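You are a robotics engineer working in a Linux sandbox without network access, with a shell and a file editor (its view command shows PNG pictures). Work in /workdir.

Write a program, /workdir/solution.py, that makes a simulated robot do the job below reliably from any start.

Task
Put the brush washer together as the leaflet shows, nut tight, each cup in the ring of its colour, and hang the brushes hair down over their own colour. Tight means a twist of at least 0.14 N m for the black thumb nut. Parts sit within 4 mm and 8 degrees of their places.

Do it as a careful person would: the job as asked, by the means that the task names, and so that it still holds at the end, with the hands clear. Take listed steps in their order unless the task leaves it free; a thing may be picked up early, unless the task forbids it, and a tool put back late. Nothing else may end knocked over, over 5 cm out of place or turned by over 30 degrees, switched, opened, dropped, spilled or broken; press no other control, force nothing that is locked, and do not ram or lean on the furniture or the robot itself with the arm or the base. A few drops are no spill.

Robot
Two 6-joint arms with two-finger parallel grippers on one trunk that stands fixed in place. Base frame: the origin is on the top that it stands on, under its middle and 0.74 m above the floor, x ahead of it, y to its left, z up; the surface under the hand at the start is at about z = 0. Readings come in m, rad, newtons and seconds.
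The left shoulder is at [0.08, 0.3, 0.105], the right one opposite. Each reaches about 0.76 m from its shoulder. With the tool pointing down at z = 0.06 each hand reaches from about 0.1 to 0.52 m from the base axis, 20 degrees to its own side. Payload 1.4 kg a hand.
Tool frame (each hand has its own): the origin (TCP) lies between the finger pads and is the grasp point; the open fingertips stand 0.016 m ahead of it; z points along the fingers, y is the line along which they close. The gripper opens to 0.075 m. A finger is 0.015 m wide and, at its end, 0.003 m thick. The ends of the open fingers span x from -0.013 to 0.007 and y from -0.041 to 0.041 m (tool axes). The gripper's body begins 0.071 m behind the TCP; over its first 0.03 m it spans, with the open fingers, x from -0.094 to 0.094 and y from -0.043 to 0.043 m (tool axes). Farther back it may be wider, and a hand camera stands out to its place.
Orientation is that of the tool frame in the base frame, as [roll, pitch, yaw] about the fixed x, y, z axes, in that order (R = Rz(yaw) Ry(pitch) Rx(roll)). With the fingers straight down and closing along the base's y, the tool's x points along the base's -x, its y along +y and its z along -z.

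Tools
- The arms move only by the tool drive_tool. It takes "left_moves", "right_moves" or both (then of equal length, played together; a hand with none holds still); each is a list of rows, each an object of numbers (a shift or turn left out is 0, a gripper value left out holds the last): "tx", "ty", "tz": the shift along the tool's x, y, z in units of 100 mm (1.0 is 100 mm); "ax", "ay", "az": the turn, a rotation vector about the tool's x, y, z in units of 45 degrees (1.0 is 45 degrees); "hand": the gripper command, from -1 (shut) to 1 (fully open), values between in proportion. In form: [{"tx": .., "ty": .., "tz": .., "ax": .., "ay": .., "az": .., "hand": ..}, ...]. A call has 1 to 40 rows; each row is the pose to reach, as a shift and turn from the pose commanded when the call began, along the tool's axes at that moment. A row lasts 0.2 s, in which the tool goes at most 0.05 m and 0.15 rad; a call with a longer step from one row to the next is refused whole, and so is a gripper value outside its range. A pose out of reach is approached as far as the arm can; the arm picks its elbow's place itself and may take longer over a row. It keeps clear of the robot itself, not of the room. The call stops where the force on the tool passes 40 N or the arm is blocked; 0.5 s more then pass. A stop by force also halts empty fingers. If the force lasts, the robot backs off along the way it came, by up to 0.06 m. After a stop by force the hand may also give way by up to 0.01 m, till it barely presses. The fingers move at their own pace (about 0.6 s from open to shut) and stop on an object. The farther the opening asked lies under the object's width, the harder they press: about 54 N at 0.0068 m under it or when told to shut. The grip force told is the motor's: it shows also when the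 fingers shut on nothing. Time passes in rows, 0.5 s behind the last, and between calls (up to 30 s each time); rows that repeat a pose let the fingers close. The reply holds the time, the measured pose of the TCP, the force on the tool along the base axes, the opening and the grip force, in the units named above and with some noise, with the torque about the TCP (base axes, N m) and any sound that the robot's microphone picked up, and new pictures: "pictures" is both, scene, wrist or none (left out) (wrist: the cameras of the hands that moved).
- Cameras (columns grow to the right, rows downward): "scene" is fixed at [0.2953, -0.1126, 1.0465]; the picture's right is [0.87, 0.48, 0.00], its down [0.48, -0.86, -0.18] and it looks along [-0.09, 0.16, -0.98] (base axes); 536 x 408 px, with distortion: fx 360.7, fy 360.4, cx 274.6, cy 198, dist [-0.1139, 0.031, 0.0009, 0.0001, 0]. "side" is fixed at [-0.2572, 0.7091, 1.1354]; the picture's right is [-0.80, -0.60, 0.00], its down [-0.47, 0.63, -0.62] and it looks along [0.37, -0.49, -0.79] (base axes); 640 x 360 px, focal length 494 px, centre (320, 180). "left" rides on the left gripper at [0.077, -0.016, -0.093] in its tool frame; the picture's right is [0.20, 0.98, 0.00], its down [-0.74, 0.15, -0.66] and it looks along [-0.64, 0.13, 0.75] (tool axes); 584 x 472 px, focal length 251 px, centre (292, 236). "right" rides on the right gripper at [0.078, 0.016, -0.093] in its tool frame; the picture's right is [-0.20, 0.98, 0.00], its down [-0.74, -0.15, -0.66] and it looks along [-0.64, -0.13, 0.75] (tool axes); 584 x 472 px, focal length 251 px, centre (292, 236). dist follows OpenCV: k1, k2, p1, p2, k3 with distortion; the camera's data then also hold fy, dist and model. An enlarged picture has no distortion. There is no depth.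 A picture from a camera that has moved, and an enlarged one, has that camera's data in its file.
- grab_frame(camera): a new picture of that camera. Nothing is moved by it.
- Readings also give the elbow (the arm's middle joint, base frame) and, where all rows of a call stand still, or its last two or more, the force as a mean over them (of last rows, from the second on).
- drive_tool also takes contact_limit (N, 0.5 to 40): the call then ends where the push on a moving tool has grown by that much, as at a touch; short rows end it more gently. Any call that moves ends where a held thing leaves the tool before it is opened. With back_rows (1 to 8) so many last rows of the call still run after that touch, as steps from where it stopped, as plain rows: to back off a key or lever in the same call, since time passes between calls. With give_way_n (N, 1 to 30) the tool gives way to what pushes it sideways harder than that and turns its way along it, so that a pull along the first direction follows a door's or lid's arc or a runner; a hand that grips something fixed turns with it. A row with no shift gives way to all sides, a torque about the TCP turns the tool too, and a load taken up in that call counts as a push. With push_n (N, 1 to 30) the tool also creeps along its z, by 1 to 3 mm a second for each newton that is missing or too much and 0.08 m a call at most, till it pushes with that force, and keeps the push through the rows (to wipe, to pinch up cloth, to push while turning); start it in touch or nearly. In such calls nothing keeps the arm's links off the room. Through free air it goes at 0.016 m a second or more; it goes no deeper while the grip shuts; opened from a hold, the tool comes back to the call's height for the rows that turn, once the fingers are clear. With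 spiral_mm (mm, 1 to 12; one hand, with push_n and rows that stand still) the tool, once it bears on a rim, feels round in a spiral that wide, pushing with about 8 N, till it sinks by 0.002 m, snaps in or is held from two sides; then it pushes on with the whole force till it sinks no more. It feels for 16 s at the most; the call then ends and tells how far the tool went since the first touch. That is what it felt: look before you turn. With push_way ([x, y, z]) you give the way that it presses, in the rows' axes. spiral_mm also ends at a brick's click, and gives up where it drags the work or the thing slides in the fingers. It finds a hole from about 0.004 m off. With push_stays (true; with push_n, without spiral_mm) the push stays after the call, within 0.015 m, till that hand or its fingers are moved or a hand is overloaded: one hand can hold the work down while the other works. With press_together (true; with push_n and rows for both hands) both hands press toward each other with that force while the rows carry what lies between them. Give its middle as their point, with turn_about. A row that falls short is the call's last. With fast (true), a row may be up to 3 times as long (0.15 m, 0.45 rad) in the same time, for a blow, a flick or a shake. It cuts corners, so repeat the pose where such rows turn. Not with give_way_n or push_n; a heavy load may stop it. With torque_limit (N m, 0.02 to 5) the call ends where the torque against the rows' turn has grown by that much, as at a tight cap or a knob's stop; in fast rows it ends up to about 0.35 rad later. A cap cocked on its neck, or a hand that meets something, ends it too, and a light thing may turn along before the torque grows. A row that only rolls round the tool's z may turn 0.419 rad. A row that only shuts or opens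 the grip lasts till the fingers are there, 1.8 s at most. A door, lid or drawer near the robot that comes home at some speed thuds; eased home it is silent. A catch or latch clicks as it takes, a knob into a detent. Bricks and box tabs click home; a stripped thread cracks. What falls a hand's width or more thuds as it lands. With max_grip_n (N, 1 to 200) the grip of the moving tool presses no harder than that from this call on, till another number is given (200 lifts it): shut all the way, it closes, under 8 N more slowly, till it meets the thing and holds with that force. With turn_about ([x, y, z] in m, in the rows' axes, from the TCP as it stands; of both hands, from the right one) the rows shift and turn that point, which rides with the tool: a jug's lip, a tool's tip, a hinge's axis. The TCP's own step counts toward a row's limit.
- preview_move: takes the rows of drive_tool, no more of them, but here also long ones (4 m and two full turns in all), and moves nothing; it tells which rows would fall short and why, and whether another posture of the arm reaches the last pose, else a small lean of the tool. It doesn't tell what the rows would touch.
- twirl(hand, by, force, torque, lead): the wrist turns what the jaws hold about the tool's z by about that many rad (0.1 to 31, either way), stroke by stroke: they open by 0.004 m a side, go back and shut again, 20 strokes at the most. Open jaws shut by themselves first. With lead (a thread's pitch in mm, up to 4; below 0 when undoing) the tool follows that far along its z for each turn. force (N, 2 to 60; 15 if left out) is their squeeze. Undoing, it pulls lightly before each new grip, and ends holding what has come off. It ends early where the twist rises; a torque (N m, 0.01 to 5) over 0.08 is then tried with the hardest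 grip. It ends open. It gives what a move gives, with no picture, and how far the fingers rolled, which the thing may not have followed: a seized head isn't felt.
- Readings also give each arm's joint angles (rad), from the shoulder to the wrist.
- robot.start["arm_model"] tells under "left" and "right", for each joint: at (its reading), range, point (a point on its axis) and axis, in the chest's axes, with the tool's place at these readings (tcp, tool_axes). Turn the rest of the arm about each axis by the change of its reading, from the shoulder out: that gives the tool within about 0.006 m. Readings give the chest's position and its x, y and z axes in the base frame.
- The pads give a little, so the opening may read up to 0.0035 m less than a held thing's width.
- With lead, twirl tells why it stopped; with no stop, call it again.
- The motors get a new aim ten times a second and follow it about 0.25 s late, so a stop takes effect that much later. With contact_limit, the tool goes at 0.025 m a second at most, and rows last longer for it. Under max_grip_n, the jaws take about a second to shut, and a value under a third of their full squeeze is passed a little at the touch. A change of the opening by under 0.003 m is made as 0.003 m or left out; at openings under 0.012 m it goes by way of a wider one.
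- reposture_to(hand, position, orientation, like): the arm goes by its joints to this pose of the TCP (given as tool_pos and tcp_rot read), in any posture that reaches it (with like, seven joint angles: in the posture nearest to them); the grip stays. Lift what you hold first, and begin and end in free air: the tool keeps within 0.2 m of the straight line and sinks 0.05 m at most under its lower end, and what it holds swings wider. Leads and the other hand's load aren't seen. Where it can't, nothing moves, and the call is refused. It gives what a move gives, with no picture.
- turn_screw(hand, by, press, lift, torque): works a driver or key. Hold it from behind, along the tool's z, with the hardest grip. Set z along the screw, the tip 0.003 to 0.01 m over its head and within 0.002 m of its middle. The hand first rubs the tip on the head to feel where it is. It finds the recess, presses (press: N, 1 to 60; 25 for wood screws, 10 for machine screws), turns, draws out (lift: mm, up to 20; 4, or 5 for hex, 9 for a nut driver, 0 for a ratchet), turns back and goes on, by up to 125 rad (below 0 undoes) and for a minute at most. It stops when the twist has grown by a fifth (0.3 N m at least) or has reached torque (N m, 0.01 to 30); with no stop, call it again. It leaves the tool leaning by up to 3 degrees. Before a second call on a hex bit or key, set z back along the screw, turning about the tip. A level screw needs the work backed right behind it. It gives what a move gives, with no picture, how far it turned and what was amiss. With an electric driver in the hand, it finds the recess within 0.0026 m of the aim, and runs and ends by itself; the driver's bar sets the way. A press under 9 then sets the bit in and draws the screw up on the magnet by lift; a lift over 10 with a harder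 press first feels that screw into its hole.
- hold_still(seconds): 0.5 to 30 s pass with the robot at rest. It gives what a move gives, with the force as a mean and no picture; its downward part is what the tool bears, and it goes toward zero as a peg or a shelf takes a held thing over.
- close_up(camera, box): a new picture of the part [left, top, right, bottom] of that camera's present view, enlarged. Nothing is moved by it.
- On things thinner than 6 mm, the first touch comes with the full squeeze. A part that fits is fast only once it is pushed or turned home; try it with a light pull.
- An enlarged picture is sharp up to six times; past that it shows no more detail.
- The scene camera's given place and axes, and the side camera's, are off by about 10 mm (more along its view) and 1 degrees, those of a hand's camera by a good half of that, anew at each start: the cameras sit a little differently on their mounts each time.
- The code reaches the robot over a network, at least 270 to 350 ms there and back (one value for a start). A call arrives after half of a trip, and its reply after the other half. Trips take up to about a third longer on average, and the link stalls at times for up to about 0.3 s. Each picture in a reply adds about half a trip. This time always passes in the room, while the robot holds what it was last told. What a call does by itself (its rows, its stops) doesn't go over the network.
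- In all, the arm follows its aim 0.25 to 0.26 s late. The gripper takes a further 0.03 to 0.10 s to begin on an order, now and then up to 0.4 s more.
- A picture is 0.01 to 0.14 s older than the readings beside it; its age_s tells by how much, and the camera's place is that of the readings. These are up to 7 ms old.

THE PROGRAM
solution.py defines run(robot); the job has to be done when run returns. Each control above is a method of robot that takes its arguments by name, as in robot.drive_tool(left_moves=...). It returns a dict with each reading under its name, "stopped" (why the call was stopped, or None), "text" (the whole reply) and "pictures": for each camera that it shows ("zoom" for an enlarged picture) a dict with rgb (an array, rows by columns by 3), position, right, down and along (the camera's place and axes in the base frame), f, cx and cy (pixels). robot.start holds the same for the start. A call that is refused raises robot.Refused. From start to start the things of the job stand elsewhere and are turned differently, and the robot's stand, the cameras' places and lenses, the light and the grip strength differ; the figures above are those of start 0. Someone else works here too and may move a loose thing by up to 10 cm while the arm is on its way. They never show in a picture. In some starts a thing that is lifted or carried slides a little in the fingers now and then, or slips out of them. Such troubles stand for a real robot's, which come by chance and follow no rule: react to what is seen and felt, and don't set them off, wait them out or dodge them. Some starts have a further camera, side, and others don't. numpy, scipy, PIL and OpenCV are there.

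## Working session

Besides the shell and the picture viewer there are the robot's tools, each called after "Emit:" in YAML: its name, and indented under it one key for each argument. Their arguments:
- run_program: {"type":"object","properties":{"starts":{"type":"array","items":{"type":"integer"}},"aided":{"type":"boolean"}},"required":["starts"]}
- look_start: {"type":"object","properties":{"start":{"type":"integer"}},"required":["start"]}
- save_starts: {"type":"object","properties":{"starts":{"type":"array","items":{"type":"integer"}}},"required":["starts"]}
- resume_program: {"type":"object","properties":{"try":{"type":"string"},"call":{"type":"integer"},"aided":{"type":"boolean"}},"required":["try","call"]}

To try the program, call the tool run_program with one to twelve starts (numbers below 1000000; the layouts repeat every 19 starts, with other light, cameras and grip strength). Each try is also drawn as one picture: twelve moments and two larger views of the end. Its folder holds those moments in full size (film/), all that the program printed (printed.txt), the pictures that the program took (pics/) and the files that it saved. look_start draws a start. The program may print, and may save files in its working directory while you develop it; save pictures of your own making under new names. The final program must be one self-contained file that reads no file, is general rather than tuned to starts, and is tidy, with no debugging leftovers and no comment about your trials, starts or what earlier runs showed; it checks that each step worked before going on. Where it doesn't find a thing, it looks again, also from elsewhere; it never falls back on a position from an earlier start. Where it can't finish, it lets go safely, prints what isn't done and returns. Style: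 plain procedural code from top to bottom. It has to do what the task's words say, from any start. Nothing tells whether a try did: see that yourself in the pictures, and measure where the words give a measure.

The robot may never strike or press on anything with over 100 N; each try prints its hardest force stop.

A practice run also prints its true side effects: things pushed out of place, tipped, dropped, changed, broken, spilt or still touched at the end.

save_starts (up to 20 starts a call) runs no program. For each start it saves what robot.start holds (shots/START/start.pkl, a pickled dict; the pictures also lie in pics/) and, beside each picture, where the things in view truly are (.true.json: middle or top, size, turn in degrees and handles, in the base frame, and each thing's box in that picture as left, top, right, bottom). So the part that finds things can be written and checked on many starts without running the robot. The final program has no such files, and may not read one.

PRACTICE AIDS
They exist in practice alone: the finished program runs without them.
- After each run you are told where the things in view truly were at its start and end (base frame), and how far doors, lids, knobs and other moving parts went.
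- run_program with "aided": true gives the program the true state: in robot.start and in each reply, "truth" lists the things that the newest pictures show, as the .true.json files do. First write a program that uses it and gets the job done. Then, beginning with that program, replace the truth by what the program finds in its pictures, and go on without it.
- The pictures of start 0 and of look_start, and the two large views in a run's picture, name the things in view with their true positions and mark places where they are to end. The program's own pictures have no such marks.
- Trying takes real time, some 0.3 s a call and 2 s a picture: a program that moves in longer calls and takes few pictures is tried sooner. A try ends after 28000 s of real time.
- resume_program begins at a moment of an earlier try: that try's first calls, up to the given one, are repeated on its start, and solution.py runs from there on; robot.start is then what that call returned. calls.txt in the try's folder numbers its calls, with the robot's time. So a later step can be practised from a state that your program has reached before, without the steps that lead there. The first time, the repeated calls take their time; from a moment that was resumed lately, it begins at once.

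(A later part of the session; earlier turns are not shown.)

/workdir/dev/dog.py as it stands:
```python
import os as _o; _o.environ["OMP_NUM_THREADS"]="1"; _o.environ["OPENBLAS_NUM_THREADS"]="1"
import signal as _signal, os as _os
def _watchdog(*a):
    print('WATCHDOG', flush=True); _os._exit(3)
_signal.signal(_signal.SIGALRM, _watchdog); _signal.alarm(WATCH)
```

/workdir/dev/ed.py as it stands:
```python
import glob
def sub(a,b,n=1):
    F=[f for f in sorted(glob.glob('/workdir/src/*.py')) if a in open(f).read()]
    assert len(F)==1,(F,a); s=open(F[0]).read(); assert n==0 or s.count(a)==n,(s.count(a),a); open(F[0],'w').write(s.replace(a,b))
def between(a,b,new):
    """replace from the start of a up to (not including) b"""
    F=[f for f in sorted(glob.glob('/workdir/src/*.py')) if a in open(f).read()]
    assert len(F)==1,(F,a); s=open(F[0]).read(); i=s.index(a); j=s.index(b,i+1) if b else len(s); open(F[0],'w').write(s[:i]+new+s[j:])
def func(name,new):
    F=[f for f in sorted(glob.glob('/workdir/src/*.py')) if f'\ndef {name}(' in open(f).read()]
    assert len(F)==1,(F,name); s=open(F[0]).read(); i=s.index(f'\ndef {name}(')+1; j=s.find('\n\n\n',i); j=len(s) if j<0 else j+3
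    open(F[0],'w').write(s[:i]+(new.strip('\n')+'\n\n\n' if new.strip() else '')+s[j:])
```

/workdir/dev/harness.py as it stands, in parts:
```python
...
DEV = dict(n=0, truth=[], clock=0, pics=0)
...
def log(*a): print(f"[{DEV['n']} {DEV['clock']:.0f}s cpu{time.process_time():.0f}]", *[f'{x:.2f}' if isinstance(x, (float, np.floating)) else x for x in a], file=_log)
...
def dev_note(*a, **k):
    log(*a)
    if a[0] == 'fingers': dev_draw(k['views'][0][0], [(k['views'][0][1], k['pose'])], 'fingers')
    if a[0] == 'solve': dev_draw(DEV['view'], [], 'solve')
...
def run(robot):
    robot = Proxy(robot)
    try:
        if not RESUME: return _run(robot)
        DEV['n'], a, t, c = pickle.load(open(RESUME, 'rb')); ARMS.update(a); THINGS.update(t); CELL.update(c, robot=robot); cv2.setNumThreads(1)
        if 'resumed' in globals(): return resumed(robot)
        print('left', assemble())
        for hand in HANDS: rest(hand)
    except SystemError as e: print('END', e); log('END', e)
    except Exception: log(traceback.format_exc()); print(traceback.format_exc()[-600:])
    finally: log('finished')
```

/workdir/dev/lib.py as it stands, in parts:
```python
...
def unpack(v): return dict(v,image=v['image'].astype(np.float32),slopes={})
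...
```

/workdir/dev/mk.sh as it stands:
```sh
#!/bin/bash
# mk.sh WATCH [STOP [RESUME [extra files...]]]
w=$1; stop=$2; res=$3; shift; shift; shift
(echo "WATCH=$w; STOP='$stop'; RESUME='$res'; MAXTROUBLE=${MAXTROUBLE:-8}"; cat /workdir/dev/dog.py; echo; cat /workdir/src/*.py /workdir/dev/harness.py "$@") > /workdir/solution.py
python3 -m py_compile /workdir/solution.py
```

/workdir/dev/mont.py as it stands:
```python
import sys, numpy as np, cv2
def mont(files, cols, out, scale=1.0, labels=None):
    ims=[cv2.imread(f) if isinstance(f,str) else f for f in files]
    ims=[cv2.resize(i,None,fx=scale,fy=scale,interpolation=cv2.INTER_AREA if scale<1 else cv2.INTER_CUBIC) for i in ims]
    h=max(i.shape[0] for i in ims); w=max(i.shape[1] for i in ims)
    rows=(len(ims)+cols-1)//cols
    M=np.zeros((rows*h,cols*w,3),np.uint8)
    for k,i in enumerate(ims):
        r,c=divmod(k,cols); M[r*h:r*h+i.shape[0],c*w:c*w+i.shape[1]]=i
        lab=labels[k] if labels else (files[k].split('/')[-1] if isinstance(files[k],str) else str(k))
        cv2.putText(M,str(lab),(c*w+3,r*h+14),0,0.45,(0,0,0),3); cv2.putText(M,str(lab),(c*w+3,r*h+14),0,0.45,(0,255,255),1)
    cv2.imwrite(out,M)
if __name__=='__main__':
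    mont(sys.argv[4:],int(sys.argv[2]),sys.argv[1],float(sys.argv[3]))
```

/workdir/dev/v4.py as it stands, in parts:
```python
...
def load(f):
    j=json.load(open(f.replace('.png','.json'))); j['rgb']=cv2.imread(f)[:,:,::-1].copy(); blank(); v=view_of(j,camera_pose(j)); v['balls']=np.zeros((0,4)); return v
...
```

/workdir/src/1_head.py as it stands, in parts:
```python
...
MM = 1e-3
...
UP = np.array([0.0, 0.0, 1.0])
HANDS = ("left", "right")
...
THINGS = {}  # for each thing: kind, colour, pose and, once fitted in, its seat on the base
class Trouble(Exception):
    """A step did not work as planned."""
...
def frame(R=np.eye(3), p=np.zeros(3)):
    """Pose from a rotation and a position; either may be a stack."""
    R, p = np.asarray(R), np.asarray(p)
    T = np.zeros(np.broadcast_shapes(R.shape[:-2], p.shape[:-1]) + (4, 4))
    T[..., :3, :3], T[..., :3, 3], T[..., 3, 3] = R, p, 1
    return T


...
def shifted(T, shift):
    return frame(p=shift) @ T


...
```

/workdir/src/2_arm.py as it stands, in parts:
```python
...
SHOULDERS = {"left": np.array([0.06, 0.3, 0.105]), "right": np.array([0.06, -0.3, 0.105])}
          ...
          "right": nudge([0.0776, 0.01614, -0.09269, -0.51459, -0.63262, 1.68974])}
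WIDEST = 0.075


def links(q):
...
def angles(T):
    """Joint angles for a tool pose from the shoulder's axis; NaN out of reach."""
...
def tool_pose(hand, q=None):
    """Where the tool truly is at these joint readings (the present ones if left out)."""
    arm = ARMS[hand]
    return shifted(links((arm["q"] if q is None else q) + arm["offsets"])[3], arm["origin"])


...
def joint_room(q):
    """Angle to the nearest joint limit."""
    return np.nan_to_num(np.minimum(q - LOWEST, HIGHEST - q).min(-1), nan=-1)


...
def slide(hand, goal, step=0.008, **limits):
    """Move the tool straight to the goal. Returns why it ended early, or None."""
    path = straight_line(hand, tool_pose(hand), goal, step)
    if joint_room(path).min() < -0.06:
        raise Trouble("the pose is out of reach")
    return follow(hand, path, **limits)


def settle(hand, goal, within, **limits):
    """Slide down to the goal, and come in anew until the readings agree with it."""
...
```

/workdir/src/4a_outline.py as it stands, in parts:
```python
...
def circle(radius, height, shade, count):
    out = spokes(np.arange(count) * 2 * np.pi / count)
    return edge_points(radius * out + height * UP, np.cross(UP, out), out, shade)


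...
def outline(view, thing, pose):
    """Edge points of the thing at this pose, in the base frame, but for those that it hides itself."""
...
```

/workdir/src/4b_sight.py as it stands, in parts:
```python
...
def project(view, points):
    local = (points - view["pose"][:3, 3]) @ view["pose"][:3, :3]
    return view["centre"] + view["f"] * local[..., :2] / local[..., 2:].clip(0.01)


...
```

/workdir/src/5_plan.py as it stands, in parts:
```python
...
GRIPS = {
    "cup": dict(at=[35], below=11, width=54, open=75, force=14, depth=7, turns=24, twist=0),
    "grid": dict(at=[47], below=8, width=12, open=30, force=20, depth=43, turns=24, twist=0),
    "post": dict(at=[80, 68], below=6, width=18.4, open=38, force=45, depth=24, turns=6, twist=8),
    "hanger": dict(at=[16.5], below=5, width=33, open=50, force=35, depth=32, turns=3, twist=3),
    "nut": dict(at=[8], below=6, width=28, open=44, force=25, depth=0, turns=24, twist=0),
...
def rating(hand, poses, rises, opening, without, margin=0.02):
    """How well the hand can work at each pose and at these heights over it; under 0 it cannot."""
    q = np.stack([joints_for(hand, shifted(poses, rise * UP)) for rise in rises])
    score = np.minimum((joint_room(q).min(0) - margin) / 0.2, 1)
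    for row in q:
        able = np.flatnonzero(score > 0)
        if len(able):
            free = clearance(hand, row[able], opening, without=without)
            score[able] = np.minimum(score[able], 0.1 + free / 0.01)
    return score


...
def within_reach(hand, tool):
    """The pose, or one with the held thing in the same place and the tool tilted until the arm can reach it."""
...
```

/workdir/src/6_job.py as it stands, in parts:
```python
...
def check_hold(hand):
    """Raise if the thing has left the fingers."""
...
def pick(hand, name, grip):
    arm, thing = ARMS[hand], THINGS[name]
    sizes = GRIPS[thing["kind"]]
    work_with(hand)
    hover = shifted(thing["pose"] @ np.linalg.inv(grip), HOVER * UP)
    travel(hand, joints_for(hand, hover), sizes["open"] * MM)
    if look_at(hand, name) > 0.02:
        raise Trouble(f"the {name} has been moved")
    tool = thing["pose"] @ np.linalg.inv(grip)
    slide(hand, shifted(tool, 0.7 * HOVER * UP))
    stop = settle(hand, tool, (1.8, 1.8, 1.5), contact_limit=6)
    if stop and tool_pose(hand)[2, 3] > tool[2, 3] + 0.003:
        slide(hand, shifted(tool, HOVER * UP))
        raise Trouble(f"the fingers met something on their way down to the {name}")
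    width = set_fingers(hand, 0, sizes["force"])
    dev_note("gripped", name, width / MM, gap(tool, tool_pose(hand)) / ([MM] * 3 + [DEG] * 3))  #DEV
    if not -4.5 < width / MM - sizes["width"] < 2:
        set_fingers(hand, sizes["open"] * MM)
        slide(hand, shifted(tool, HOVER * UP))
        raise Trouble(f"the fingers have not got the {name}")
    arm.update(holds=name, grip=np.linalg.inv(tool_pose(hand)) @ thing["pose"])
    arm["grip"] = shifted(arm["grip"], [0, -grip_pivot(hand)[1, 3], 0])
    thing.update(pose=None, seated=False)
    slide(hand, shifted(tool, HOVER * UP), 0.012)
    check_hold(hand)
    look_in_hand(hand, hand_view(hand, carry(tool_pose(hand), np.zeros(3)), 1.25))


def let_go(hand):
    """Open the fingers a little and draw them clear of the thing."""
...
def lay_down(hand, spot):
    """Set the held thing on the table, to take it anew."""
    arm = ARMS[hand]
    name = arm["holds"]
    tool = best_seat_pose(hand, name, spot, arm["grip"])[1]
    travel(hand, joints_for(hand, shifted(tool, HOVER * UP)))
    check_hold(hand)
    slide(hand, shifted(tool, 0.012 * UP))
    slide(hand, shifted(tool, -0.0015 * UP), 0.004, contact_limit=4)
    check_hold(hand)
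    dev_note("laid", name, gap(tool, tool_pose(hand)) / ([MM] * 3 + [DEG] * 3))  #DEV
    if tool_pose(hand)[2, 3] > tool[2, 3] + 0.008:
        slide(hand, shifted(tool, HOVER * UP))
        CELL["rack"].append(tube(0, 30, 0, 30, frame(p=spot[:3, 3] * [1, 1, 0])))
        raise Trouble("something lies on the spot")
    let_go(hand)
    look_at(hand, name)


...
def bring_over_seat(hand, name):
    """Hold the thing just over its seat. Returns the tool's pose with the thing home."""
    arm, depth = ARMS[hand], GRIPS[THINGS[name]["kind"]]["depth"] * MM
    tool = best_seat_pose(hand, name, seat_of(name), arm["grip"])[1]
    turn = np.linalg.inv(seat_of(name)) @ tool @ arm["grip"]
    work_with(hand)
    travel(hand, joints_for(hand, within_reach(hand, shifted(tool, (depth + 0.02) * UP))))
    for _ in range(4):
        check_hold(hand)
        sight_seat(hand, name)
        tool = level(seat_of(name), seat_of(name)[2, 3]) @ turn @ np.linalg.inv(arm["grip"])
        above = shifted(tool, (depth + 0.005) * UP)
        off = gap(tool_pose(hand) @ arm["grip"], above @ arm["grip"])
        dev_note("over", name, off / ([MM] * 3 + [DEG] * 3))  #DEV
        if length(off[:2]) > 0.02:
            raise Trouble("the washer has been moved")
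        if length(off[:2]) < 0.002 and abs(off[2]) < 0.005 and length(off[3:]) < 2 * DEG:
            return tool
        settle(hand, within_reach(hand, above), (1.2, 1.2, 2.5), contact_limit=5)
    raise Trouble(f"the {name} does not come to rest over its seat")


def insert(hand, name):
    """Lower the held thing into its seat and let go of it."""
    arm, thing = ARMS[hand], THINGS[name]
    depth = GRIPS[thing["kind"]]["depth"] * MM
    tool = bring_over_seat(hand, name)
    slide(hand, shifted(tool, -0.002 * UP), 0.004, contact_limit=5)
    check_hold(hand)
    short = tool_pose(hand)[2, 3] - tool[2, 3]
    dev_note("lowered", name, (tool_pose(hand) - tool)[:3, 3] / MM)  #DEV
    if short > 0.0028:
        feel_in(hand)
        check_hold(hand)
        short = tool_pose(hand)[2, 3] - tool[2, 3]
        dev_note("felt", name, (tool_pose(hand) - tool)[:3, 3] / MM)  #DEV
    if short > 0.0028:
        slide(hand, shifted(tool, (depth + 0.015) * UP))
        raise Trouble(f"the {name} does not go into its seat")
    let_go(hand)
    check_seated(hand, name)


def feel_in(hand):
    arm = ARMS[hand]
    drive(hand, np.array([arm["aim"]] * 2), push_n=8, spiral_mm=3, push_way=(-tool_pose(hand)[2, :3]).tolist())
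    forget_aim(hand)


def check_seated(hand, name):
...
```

```bash
cd /workdir; R=runs/011_start0; python3 dev/mont.py view/a.png 3 1 $R/v0045* $R/v0050* $R/v0052* $R/v0066* $R/v0080* $R/v0105*; grep -A22 -E "^(52|53|81|82) " $R/replies.txt | grep -E "drive_tool|stopped|right_joint|right_ft|right_tool_pos|sank|spiral|felt" | cut -c1-260; sed -n '/^82 /,/^83 /p' $R/replies.txt
```

```text
53 drive_tool {'right_moves': 3, 'contact_limit': 5} 
right_tool_pos: [0.3543, 0.1078, 0.0768]
right_ft_force: [2.2, 5.1, 1.2]
right_joint angles: [0.951, 0.897, 0.0, 0.717, 1.23, 1.641, 0.197]
stopped in row 2 (right hand): the force on the tool changed by as much as was asked; the commanded pose now lies on the row's line, as far along as the tool got
81 drive_tool {'right_moves': 4, 'contact_limit': 5} 
right_tool_pos: [0.2818, 0.1567, 0.0707]
right_ft_force: [-0.9, -0.5, -0.3]
right_joint angles: [1.126, 0.967, 0.0, 0.607, 1.285, 1.621, 0.11]
stopped in row 2 (right hand): the force on the tool changed by as much as was asked; the commanded pose now lies on the row's line, as far along as the tool got
82 drive_tool {'right_moves': 2, 'push_n': 8, 'spiral_mm': 3, 'push_way': [0.23863955312428298, -0.0050091767513475455, 0.9710952949288324]} 
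right_tool_pos: [0.2788, 0.157, 0.056]
right_ft_force: [0.7, -2.0, 6.5]
right_joint angles: [1.136, 0.724, 0.0, 1.126, 0.864, 1.635, 0.113]
82 drive_tool {'right_moves': 2, 'push_n': 8, 'spiral_mm': 3, 'push_way': [0.23863955312428298, -0.0050091767513475455, 0.9710952949288324]} 
 clock: 176.7
left_tool_pos: [-0.0256, 0.5967, 0.1753]
left_tcp_rot: [3.14, 0.188, -1.288]
left_ft_force: [0.4, 0.0, -0.7]
left_mean force: [-0.02, -0.04, -0.02]
left_moment: [0.05, -0.02, -0.01]
left_width: 0.075
left_finger_force: 0.0
left_joint angles: [-1.852, 0.154, 0.0, 1.443, 1.356, 1.574, 0.002]
left_elbow: [0.0429, 0.3581, 0.366]
right_tool_pos: [0.2788, 0.157, 0.056]
right_tcp_rot: [-3.13, 0.431, -2.131]
right_ft_force: [0.7, -2.0, 6.5]
right_mean force: [0.12, 0.34, 7.58]
right_moment: [0.01, 0.01, -0.04]
right_width: 0.0526
right_finger_force: 11.4
right_joint angles: [1.136, 0.724, 0.0, 1.126, 0.864, 1.635, 0.113]
right_elbow: [0.142, -0.123, 0.3031]
right joints allow a turn about the tool's z of: [1.92, -2.269]
the right tool went since the first touch: [-0.0005, -0.0003, -0.0049]
chest position: [-0.0, 0.0001, 0.1048]
chest axes: [[1.0, 0.0, 0.0001], [0.0, 1.0, 0.0], [-0.0001, 0.0, 1.0]]
83 drive_tool {'right_moves': 2, 'max_grip_n': 200} 
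```

View /workdir/view/a.png

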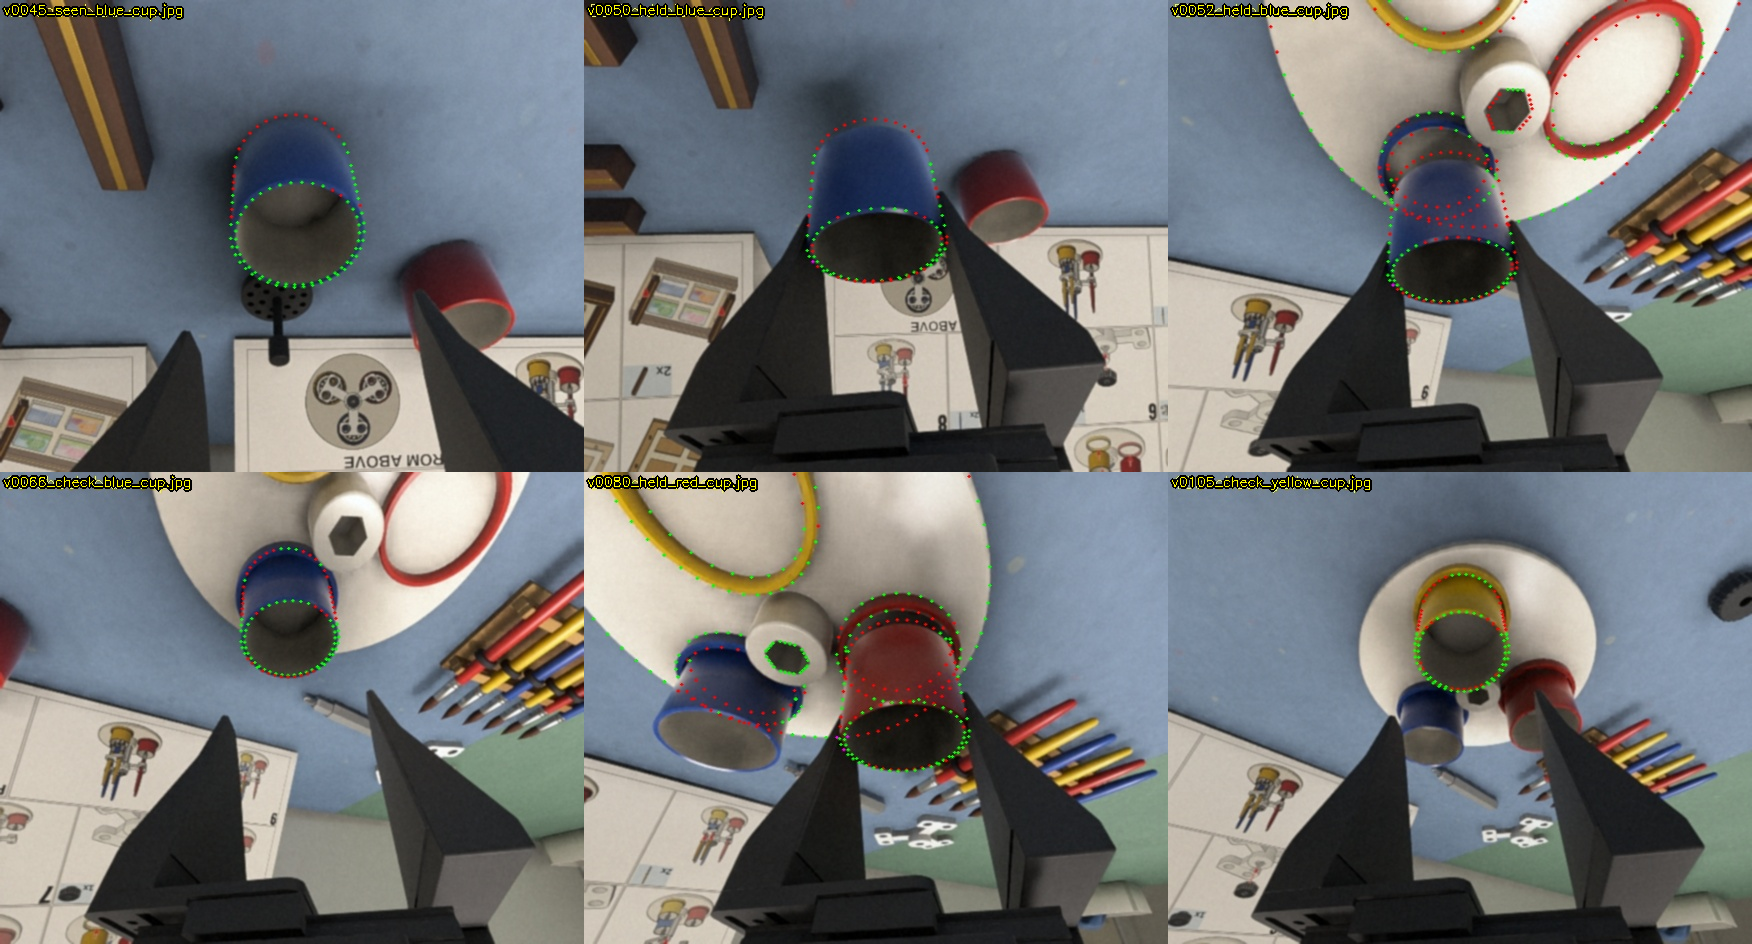

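```bash
cd /workdir; cat > /tmp/e.py <<'E'
import sys; sys.path.insert(0,'/workdir/dev')
from ed import *
sub('''    score = np.minimum((joint_room(q).min(0) - margin) / 0.2, 1)
''','''    bent = np.nan_to_num(q[..., 2]).min(0) - STRETCHED
    score = np.minimum((joint_room(q).min(0) - margin) / 0.2, bent / 0.7).clip(max=1)
''')
sub('''WIDEST = 0.075
''','''WIDEST = 0.075
STRETCHED = 0.4  # elbow angle under which the arm is too straight for fine work
''')
sub("settle(hand, tool, (1.8, 1.8, 1.5), contact_limit=6)\n    if stop and tool_pose(hand)[2, 3] > tool[2, 3] + 0.003:","settle(hand, tool, (2, 2, 2.5))\n    if tool_pose(hand)[2, 3] > tool[2, 3] + 0.005:")
sub("    stop = settle(hand, tool, (2","    settle(hand, tool, (2")
sub("0.004, contact_limit=4)","0.004)")
sub("(1.2, 1.2, 2.5), contact_limit=5)","(1.2, 1.2, 2.5))")
func('insert','''
def insert(hand, name):
    """Lower the held thing into its seat and let go of it."""
    depth = GRIPS[THINGS[name]["kind"]]["depth"] * MM
    tool = bring_over_seat(hand, name)
    for height in (*np.arange(depth - 0.008, 0.004, -0.016), -0.003):
        short = lower_to(hand, shifted(tool, height * UP))
        dev_note("lowered", name, height / MM, (tool_pose(hand) - tool)[:3, 3] / MM, np.array(DEV["reply"][hand + "_ft_force"]))  #DEV
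        if short > 0.0055:
            feel_in(hand)
            dev_note("felt", name, (tool_pose(hand) - tool)[:3, 3] / MM)  #DEV
            short = tool_pose(hand)[2, 3] - tool[2, 3] - height
        if short > 0.0055:
            slide(hand, within_reach(hand, shifted(tool, (depth + 0.015) * UP)))
            raise Trouble(f"the {name} does not go into its seat")
    let_go(hand)
    check_seated(hand, name)


def lower_to(hand, goal):
    """Go down to the goal. Returns by how much the tool stays over it."""
    slide(hand, goal, 0.004)
    check_hold(hand)
    return tool_pose(hand)[2, 3] - goal[2, 3]
''')
E
python3 /tmp/e.py
python3 - <<'E'
s=open('/workdir/dev/harness.py').read()
s=s.replace("""        DEV['n'], a, t, c = pickle.load(open(RESUME, 'rb'));""","""        import glob
        here = np.r_[[angles(frame(Rotation.from_euler('xyz', robot.start[h + '_tcp_rot']).as_matrix(), robot.start[h + '_tool_pos'] - SHOULDERS[h])) for h in HANDS]]
        def far(f):
            a = pickle.load(open(f, 'rb'))[1]; return np.abs(here - [a[h]['q'] for h in HANDS]).sum()
        f = min(sorted(glob.glob('/workdir/runs/' + RESUME + '/ck*.pkl'))[::-1], key=far); log('resume', f, far(f) * 1e3)
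        DEV['n'], a, t, c = pickle.load(open(f, 'rb'));""")
open('/workdir/dev/harness.py','w').write(s)
E
dev/mk.sh 1500 "" "011*"
```

```text
(no output)
```

Emit:
resume_program:
  try: "011_start0"
  call: 105
  aided: true

```text
start 0: the program ran to its end; ended at 304 s after 69 calls; force stops 0; side effects: bw sieve1 is still touched; picture: runs/012_start0/film.png
truly, at the start (base frame, m): brush washer base middle [0.306, 0.1, 0.018], turned -93.0 degrees; blue rinsing cup middle [0.41, -0.17, 0.023], turned 78.0 degrees; rinsing grid middle [0.192, -0.039, 0.027], turned -84.0 degrees; blue ringed brush middle [0.305, 0.317, 0.022], turned -83.0 degrees; blue ringed brush middle [0.293, 0.409, 0.022], turned -83.0 degrees; red rinsing cup middle [0.474, -0.075, 0.023], turned -148.0 degrees; rinsing grid middle [0.289, -0.131, 0.027], turned 5.0 degrees; red ringed brush middle [0.312, 0.255, 0.022], turned -83.0 degrees; red ringed brush middle [0.297, 0.378, 0.022], turned -83.0 degrees; yellow rinsing cup middle [0.153, -0.136, 0.023], turned 59.0 degrees; rinsing grid middle [0.487, -0.177, 0.027], turned 164.0 degrees; yellow ringed brush middle [0.308, 0.286, 0.022], turned -83.0 degrees; yellow ringed brush middle [0.301, 0.348, 0.022], turned -83.0 degrees; hexagonal post middle [0.447, 0.224, 0.008], turned 84.0 degrees; three-armed hanger middle [0.501, 0.397, 0.01], turned -130.0 degrees; black thumb nut middle [0.144, 0.182, 0.008], turned -5.0 degrees
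truly, at the end (base frame, m): brush washer base middle [0.306, 0.1, 0.018], turned -93.0 degrees; blue rinsing cup middle [0.358, 0.096, 0.035], turned 105.0 degrees; rinsing grid middle [0.192, -0.039, 0.027], turned -84.0 degrees; blue ringed brush middle [0.305, 0.317, 0.022], turned -83.0 degrees; blue ringed brush middle [0.293, 0.409, 0.022], turned -83.0 degrees; red rinsing cup middle [0.283, 0.147, 0.035], turned -95.0 degrees; rinsing grid middle [0.279, 0.146, 0.104], turned -42.0 degrees; red ringed brush middle [0.312, 0.255, 0.022], turned -83.0 degrees; red ringed brush middle [0.297, 0.378, 0.022], turned -83.0 degrees; yellow rinsing cup middle [0.277, 0.056, 0.035], turned 25.0 degrees; rinsing grid middle [0.358, 0.095, 0.043], turned -169.0 degrees; yellow ringed brush middle [0.308, 0.286, 0.022], turned -83.0 degrees; yellow ringed brush middle [0.301, 0.348, 0.022], turned -83.0 degrees; hexagonal post middle [0.447, 0.224, 0.008], turned 84.0 degrees; three-armed hanger middle [0.501, 0.397, 0.01], turned -130.0 degrees; black thumb nut middle [0.144, 0.182, 0.008], turned -5.0 degrees
grid for the blue cup: the blue cup is not where it was
grid for the blue cup: the blue cup is not where it was
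grid for the blue cup: the blue cup is not where it was
grid for the red cup: the red cup is not where it was
grid for the red cup: the red cup is not where it was
grid for the red cup: the red cup is not where it was
grid for the red cup: the red cup is not where it was
grid for the red cup: the red cup is not where it was
grid for the red cup: the red cup is not where it was
END too many troubles
```

```bash
cd /workdir; R=runs/012_start0; cat $R/log.txt | head -60; head -30 $R/cands.txt; python3 dev/mont.py view/a.png 3 1 $(ls $R/v*.jpg | head -6)
```

```text
[0 0s cpu1] resume /workdir/runs/011_start0/ck0105.pkl 9.99
[105 0s cpu1] MARK begin grid for the blue cup
[108 216s cpu1] seen grid for the blue cup 0.75 moved [ 3.8  2.6 -0.8] [0. 0. 0.] err[-1.5 -1.3  1. ] tilt0
[111 223s cpu1] gripped grid for the blue cup 10.70 [ 1.6  2.7  2.  -0.4  0.3  0.2]
[113 225s cpu1] held grid for the blue cup 0.94 [ 7.2 -0.5 -5.9 -0.2 -0.3  0. ] err[ 1.6  5.1 -5. ] tilt0
[113 225s cpu1] MARK holding grid for the blue cup
[115 230s cpu1] held grid for the blue cup 0.96 [ 0.5 -0.1  0.7  0.2  1.6 -0. ] err[-2.5  6.8 -2.1] tilt1
[116 230s cpu2] TROUBLE grid for the blue cup the blue cup is not where it was
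[116 230s cpu2] MARK begin grid for the blue cup
[116 230s cpu2] MARK holding grid for the blue cup
[118 233s cpu2] held grid for the blue cup 0.92 [ 0.7 -0.2 -0.6  0.1 -0.4  0. ] err[-0.9  6.1 -1.6] tilt1
[119 233s cpu2] TROUBLE grid for the blue cup the blue cup is not where it was
[119 233s cpu2] MARK begin grid for the blue cup
[119 233s cpu2] MARK holding grid for the blue cup
[121 236s cpu2] held grid for the blue cup 0.94 [ 0.1 -0.1 -0.5 -0.  -0.6 -0. ] err[-0.2  7.1 -2.2] tilt1
[122 236s cpu3] TROUBLE grid for the blue cup the blue cup is not where it was
[122 236s cpu3] MARK begin grid for the blue cup
[122 236s cpu3] MARK holding grid for the blue cup
[124 238s cpu3] held grid for the blue cup 0.96 [-0.1 -0.1  0.3  0.   0.1  0. ] err[-0.1  6.7 -2.8] tilt1
[124 238s cpu3] seen blue cup 0.74 moved [ 1.1  1.  -0.2] [ 0.  0. -0.] err[ 0.2  2.5 -1.8] tilt0
[124 238s cpu3] over grid for the blue cup [ -0.6   1.3 -17.5   0.4   0.6   0.3]
[126 241s cpu3] held grid for the blue cup 0.87 [ 0.4 -0.1  0.3  0.2  0.7 -0. ] err[-0.1  6.7 -1.8] tilt0
[126 241s cpu4] seen blue cup 0.65 moved [-0.2  0.3 -0.4] [ 0.  0. -0.] err[-0.2  2.7 -1.9] tilt0
[126 241s cpu4] over grid for the blue cup [ 0.2  0.3  0.4  0.5 -0.4 -0.1]
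[127 243s cpu4] lowered grid for the blue cup 35.00 [-1.   1.4 32.3] [2.4 0.7 1.1]
[128 245s cpu4] lowered grid for the blue cup 19.00 [-0.3  0.9 17.5] [ 1.5  2.4 -0.3]
[129 247s cpu4] lowered grid for the blue cup -3.00 [-0.9  0.4  1.1] [0.2 1.1 2.1]
[132 251s cpu4] checked grid for the blue cup 0.45 [-1.1  2.4  3.4  0.9] err[-2.1  6.7 -0. ] tilt0
[132 251s cpu4] MARK begin grid for the red cup
[134 254s cpu4] seen grid for the red cup 0.73 moved [3.3 0.4 0.1] [ 0.1 -0.   0. ] err[-0.9 -1.1  1.8] tilt0
[139 263s cpu4] gripped grid for the red cup 10.90 [ 0.8  0.   0.1 -0.2 -0.   0.3]
[141 265s cpu4] held grid for the red cup 0.91 [ 3.7 -0.3 -0.9  0.1  2.1 -0. ] err[0.  3.4 0.9] tilt1
[141 265s cpu4] MARK holding grid for the red cup
[144 272s cpu4] held grid for the red cup 0.87 [ 1.4 -0.3 -1.2  0.1 -0.3  0. ] err[0.5 3.3 0.3] tilt2
[145 272s cpu5] TROUBLE grid for the red cup the red cup is not where it was
[145 272s cpu5] MARK begin grid for the red cup
[145 272s cpu5] MARK holding grid for the red cup
[147 275s cpu5] held grid for the red cup 0.95 [ 0.5 -0.2 -0.9  0.  -0.8  0. ] err[1.1 3.1 0. ] tilt1
[147 275s cpu5] seen red cup 0.70 moved [-0.7 -2.4 -0. ] [ 0. -0. -0.] err[-2.2  2.4  0.2] tilt0
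[147 275s cpu5] over grid for the red cup [  1.7  -3.9 -15.3  -0.8   0.3   0.1]
[153 282s cpu6] held grid for the red cup 0.96 [ 0.5 -0.1 -0.4  0.1  0.1 -0. ] err[ 2.8  2.2 -0.5] tilt1
[154 282s cpu6] TROUBLE grid for the red cup the red cup is not where it was
[154 282s cpu6] MARK begin grid for the red cup
[154 282s cpu6] MARK holding grid for the red cup
[157 286s cpu6] held grid for the red cup 0.98 [-0.3 -0.   0.2 -0.1 -0.2 -0. ] err[ 2.3  3.5 -0.1] tilt1
[157 286s cpu7] seen red cup 0.71 moved [-0.1 -0.  -0. ] [ 0. -0. -0.] err[-1.8  2.   0.3] tilt0
[157 286s cpu7] over grid for the red cup [  0.2  -0.9 -16.1  -0.6   0.2   0.2]
[159 288s cpu7] held grid for the red cup 0.95 [ 0.5 -0.1 -0.4  0.1  0.1 -0. ] err[ 4.3  2.1 -0.9] tilt1
[160 288s cpu7] TROUBLE grid for the red cup the red cup is not where it was
[160 288s cpu7] MARK begin grid for the red cup
[160 288s cpu7] MARK holding grid for the red cup
[162 291s cpu7] held grid for the red cup 0.93 [-0.3  0.   0.3 -0.  -0.   0. ] err[ 3.5  2.2 -0.9] tilt1
[162 291s cpu8] seen red cup 0.69 moved [ 0. -0. -0.] [ 0. -0. -0.] err[-0.   1.1  0.2] tilt0
[162 291s cpu8] over grid for the red cup [ -0.3  -0.6 -15.4  -0.3   0.2   0.2]
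[166 296s cpu8] held grid for the red cup 0.91 [ 0.6 -0.1 -0.4  0.1  0.1 -0. ] err[ 4.3  2.1 -1. ] tilt1
[167 296s cpu8] TROUBLE grid for the red cup the red cup is not where it was
[167 296s cpu9] MARK begin grid for the red cup
[167 296s cpu9] MARK holding grid for the red cup
[170 300s cpu9] held grid for the red cup 0.95 [-0.5  0.   0.3  0.   0.   0. ] err[ 1.5  3.9 -1. ] tilt1
[171 300s cpu9] TROUBLE grid for the red cup the red cup is not where it was
108 grid for the blue cup 0.75 [ 485.4 -178.4    1. ]
108 grid for the blue cup 0.21 [ 478.4 -193.2    1.9]
115 base 0.83 [302.4 103.5  -0.9]
115 base 0.28 [291.7 114.2  -0.7]
115 base 0.24 [310.2  79.5  -0.6]
115 base 0.15 [286.2  82.1  -0.5]
115 blue cup 0.18 [348.7  97.1  10.6]
115 blue cup 0.28 [355.7  83.1  10.6]
115 blue cup 0.12 [335.2  82.9  10.5]
116 blue cup 0.19 [376.5 169.6  10.7]
116 blue cup 0.1 [247.1  92.7  10.5]
116 blue cup 0.17 [315.5  72.9  10.5]
116 blue cup 0.13 [296.4 138.4  10.6]
116 blue cup 0.23 [402.9 216.8  10.6]
116 blue cup 0.23 [355.7  83.1  10.6]
118 base 0.77 [304.7 102.5  -0.4]
118 base 0.16 [283.  106.   -0.8]
118 base 0.18 [285.  122.3  -1.3]
118 base 0.22 [319.8  83.   -1.2]
118 blue cup 0.27 [358.5  81.5  11.5]
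118 blue cup 0.22 [352.8  97.   11.3]
118 blue cup 0.07 [344.6  82.8  11. ]
119 blue cup 0.22 [404.9 213.1  11.2]
119 blue cup 0.19 [382.1 165.8  11.4]
119 blue cup 0.13 [245.9  97.3  11.3]
119 blue cup 0.25 [318.   69.6  11.5]
119 blue cup 0.43 [321.4 202.9  10.9]
119 blue cup 0.25 [358.3  81.4  11.1]
121 base 0.78 [305.2 102.2  -0.4]
121 base 0.2 [284.1 109.7   0.1]
```

View /workdir/view/a.png

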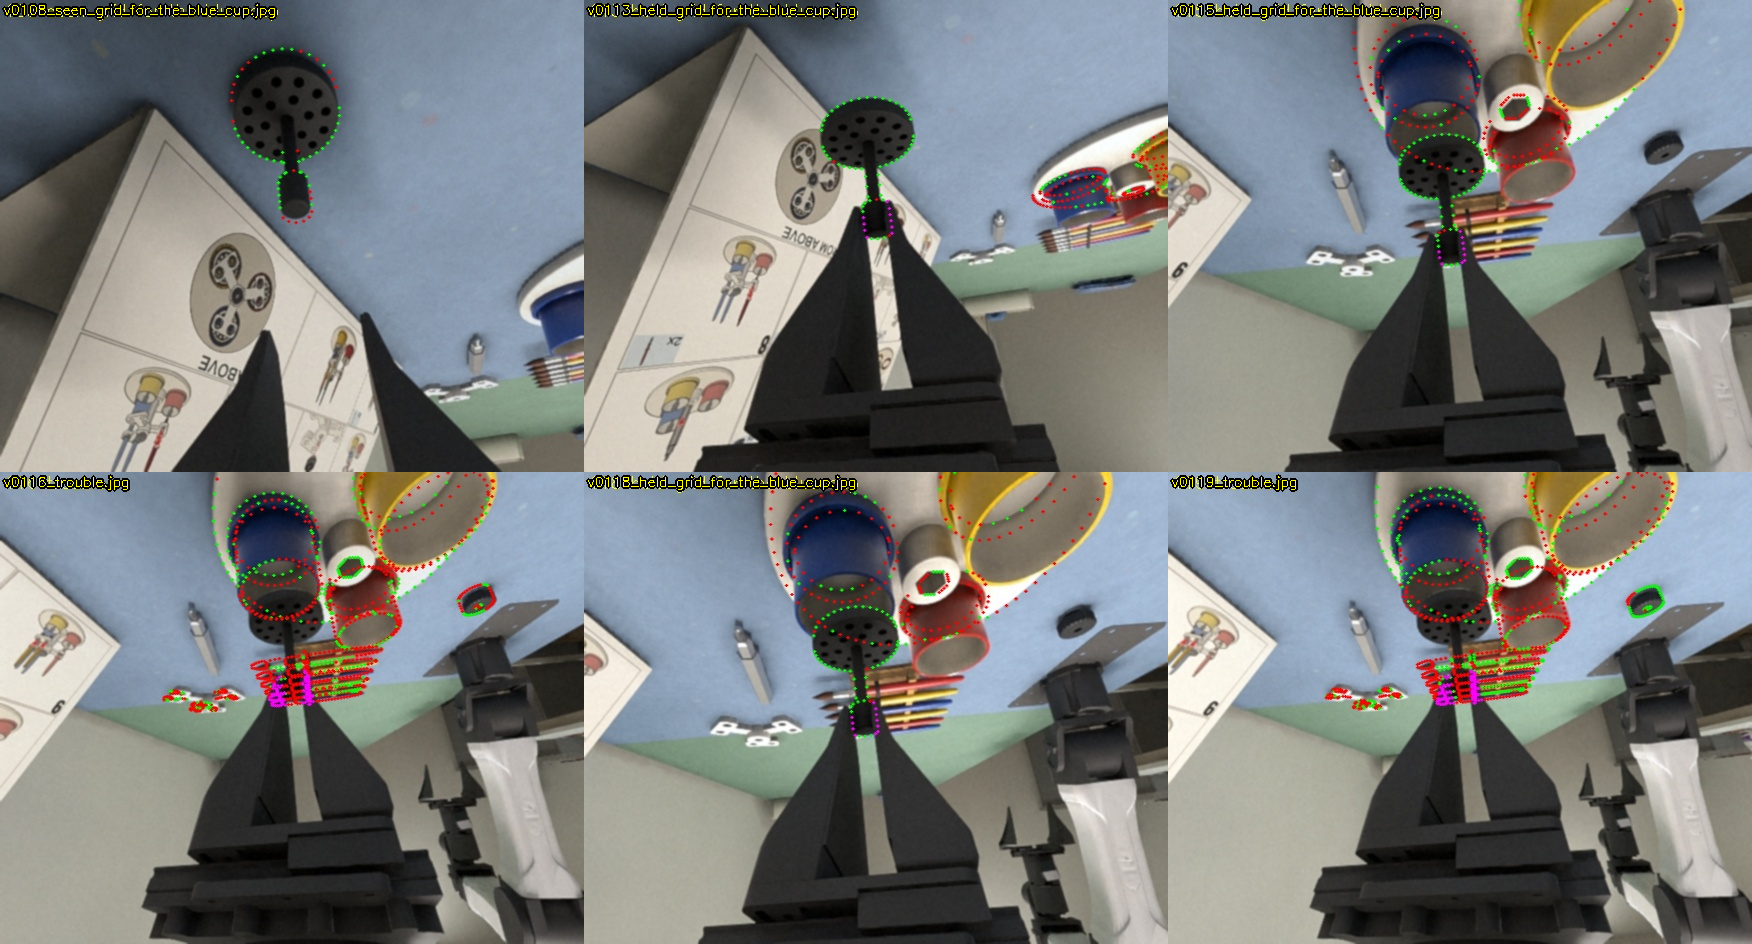

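```bash
cd /workdir; cat > dev/w1.py <<'E'
import sys; sys.path.insert(0,'/workdir/dev')
from lib import *
ims=[]
for f in sys.argv[1:]:
    d=pickle.load(open(f,'rb')); v=unpack(d['view']); th=d['THINGS'][d['name']]; P=outline(v,th,d['pose']); u=project(v,P[:,:3])
    c=((u.min(0)+u.max(0))/2); h=(u.max(0)-u.min(0)).max()/2+12; k=560/(2*h)
    M=np.array([[k,0,280-k*(c[0]-.5)],[0,k,280-k*(c[1]-.5)]])
    im=cv2.warpAffine((255*(v['image']/255)**.6)[:,:,::-1],M,(560,560),flags=cv2.INTER_CUBIC).clip(0,255).astype(np.uint8)
    for p in u: cv2.circle(im,tuple(np.round(k*(p-c)+280).astype(int).tolist()),2,(0,255,0),-1)
    ims.append(im)
while len(ims)%3: ims.append(0*ims[0])
cv2.imwrite('view/a.png',np.vstack([np.hstack(ims[i:i+3]) for i in range(0,len(ims),3)]))
E
R=runs/012_start0; python3 dev/w1.py $R/s0108* $R/s0113* $R/s0115* $R/s0134* $R/s0141* $R/s0132*
```

```text
(no output)
```

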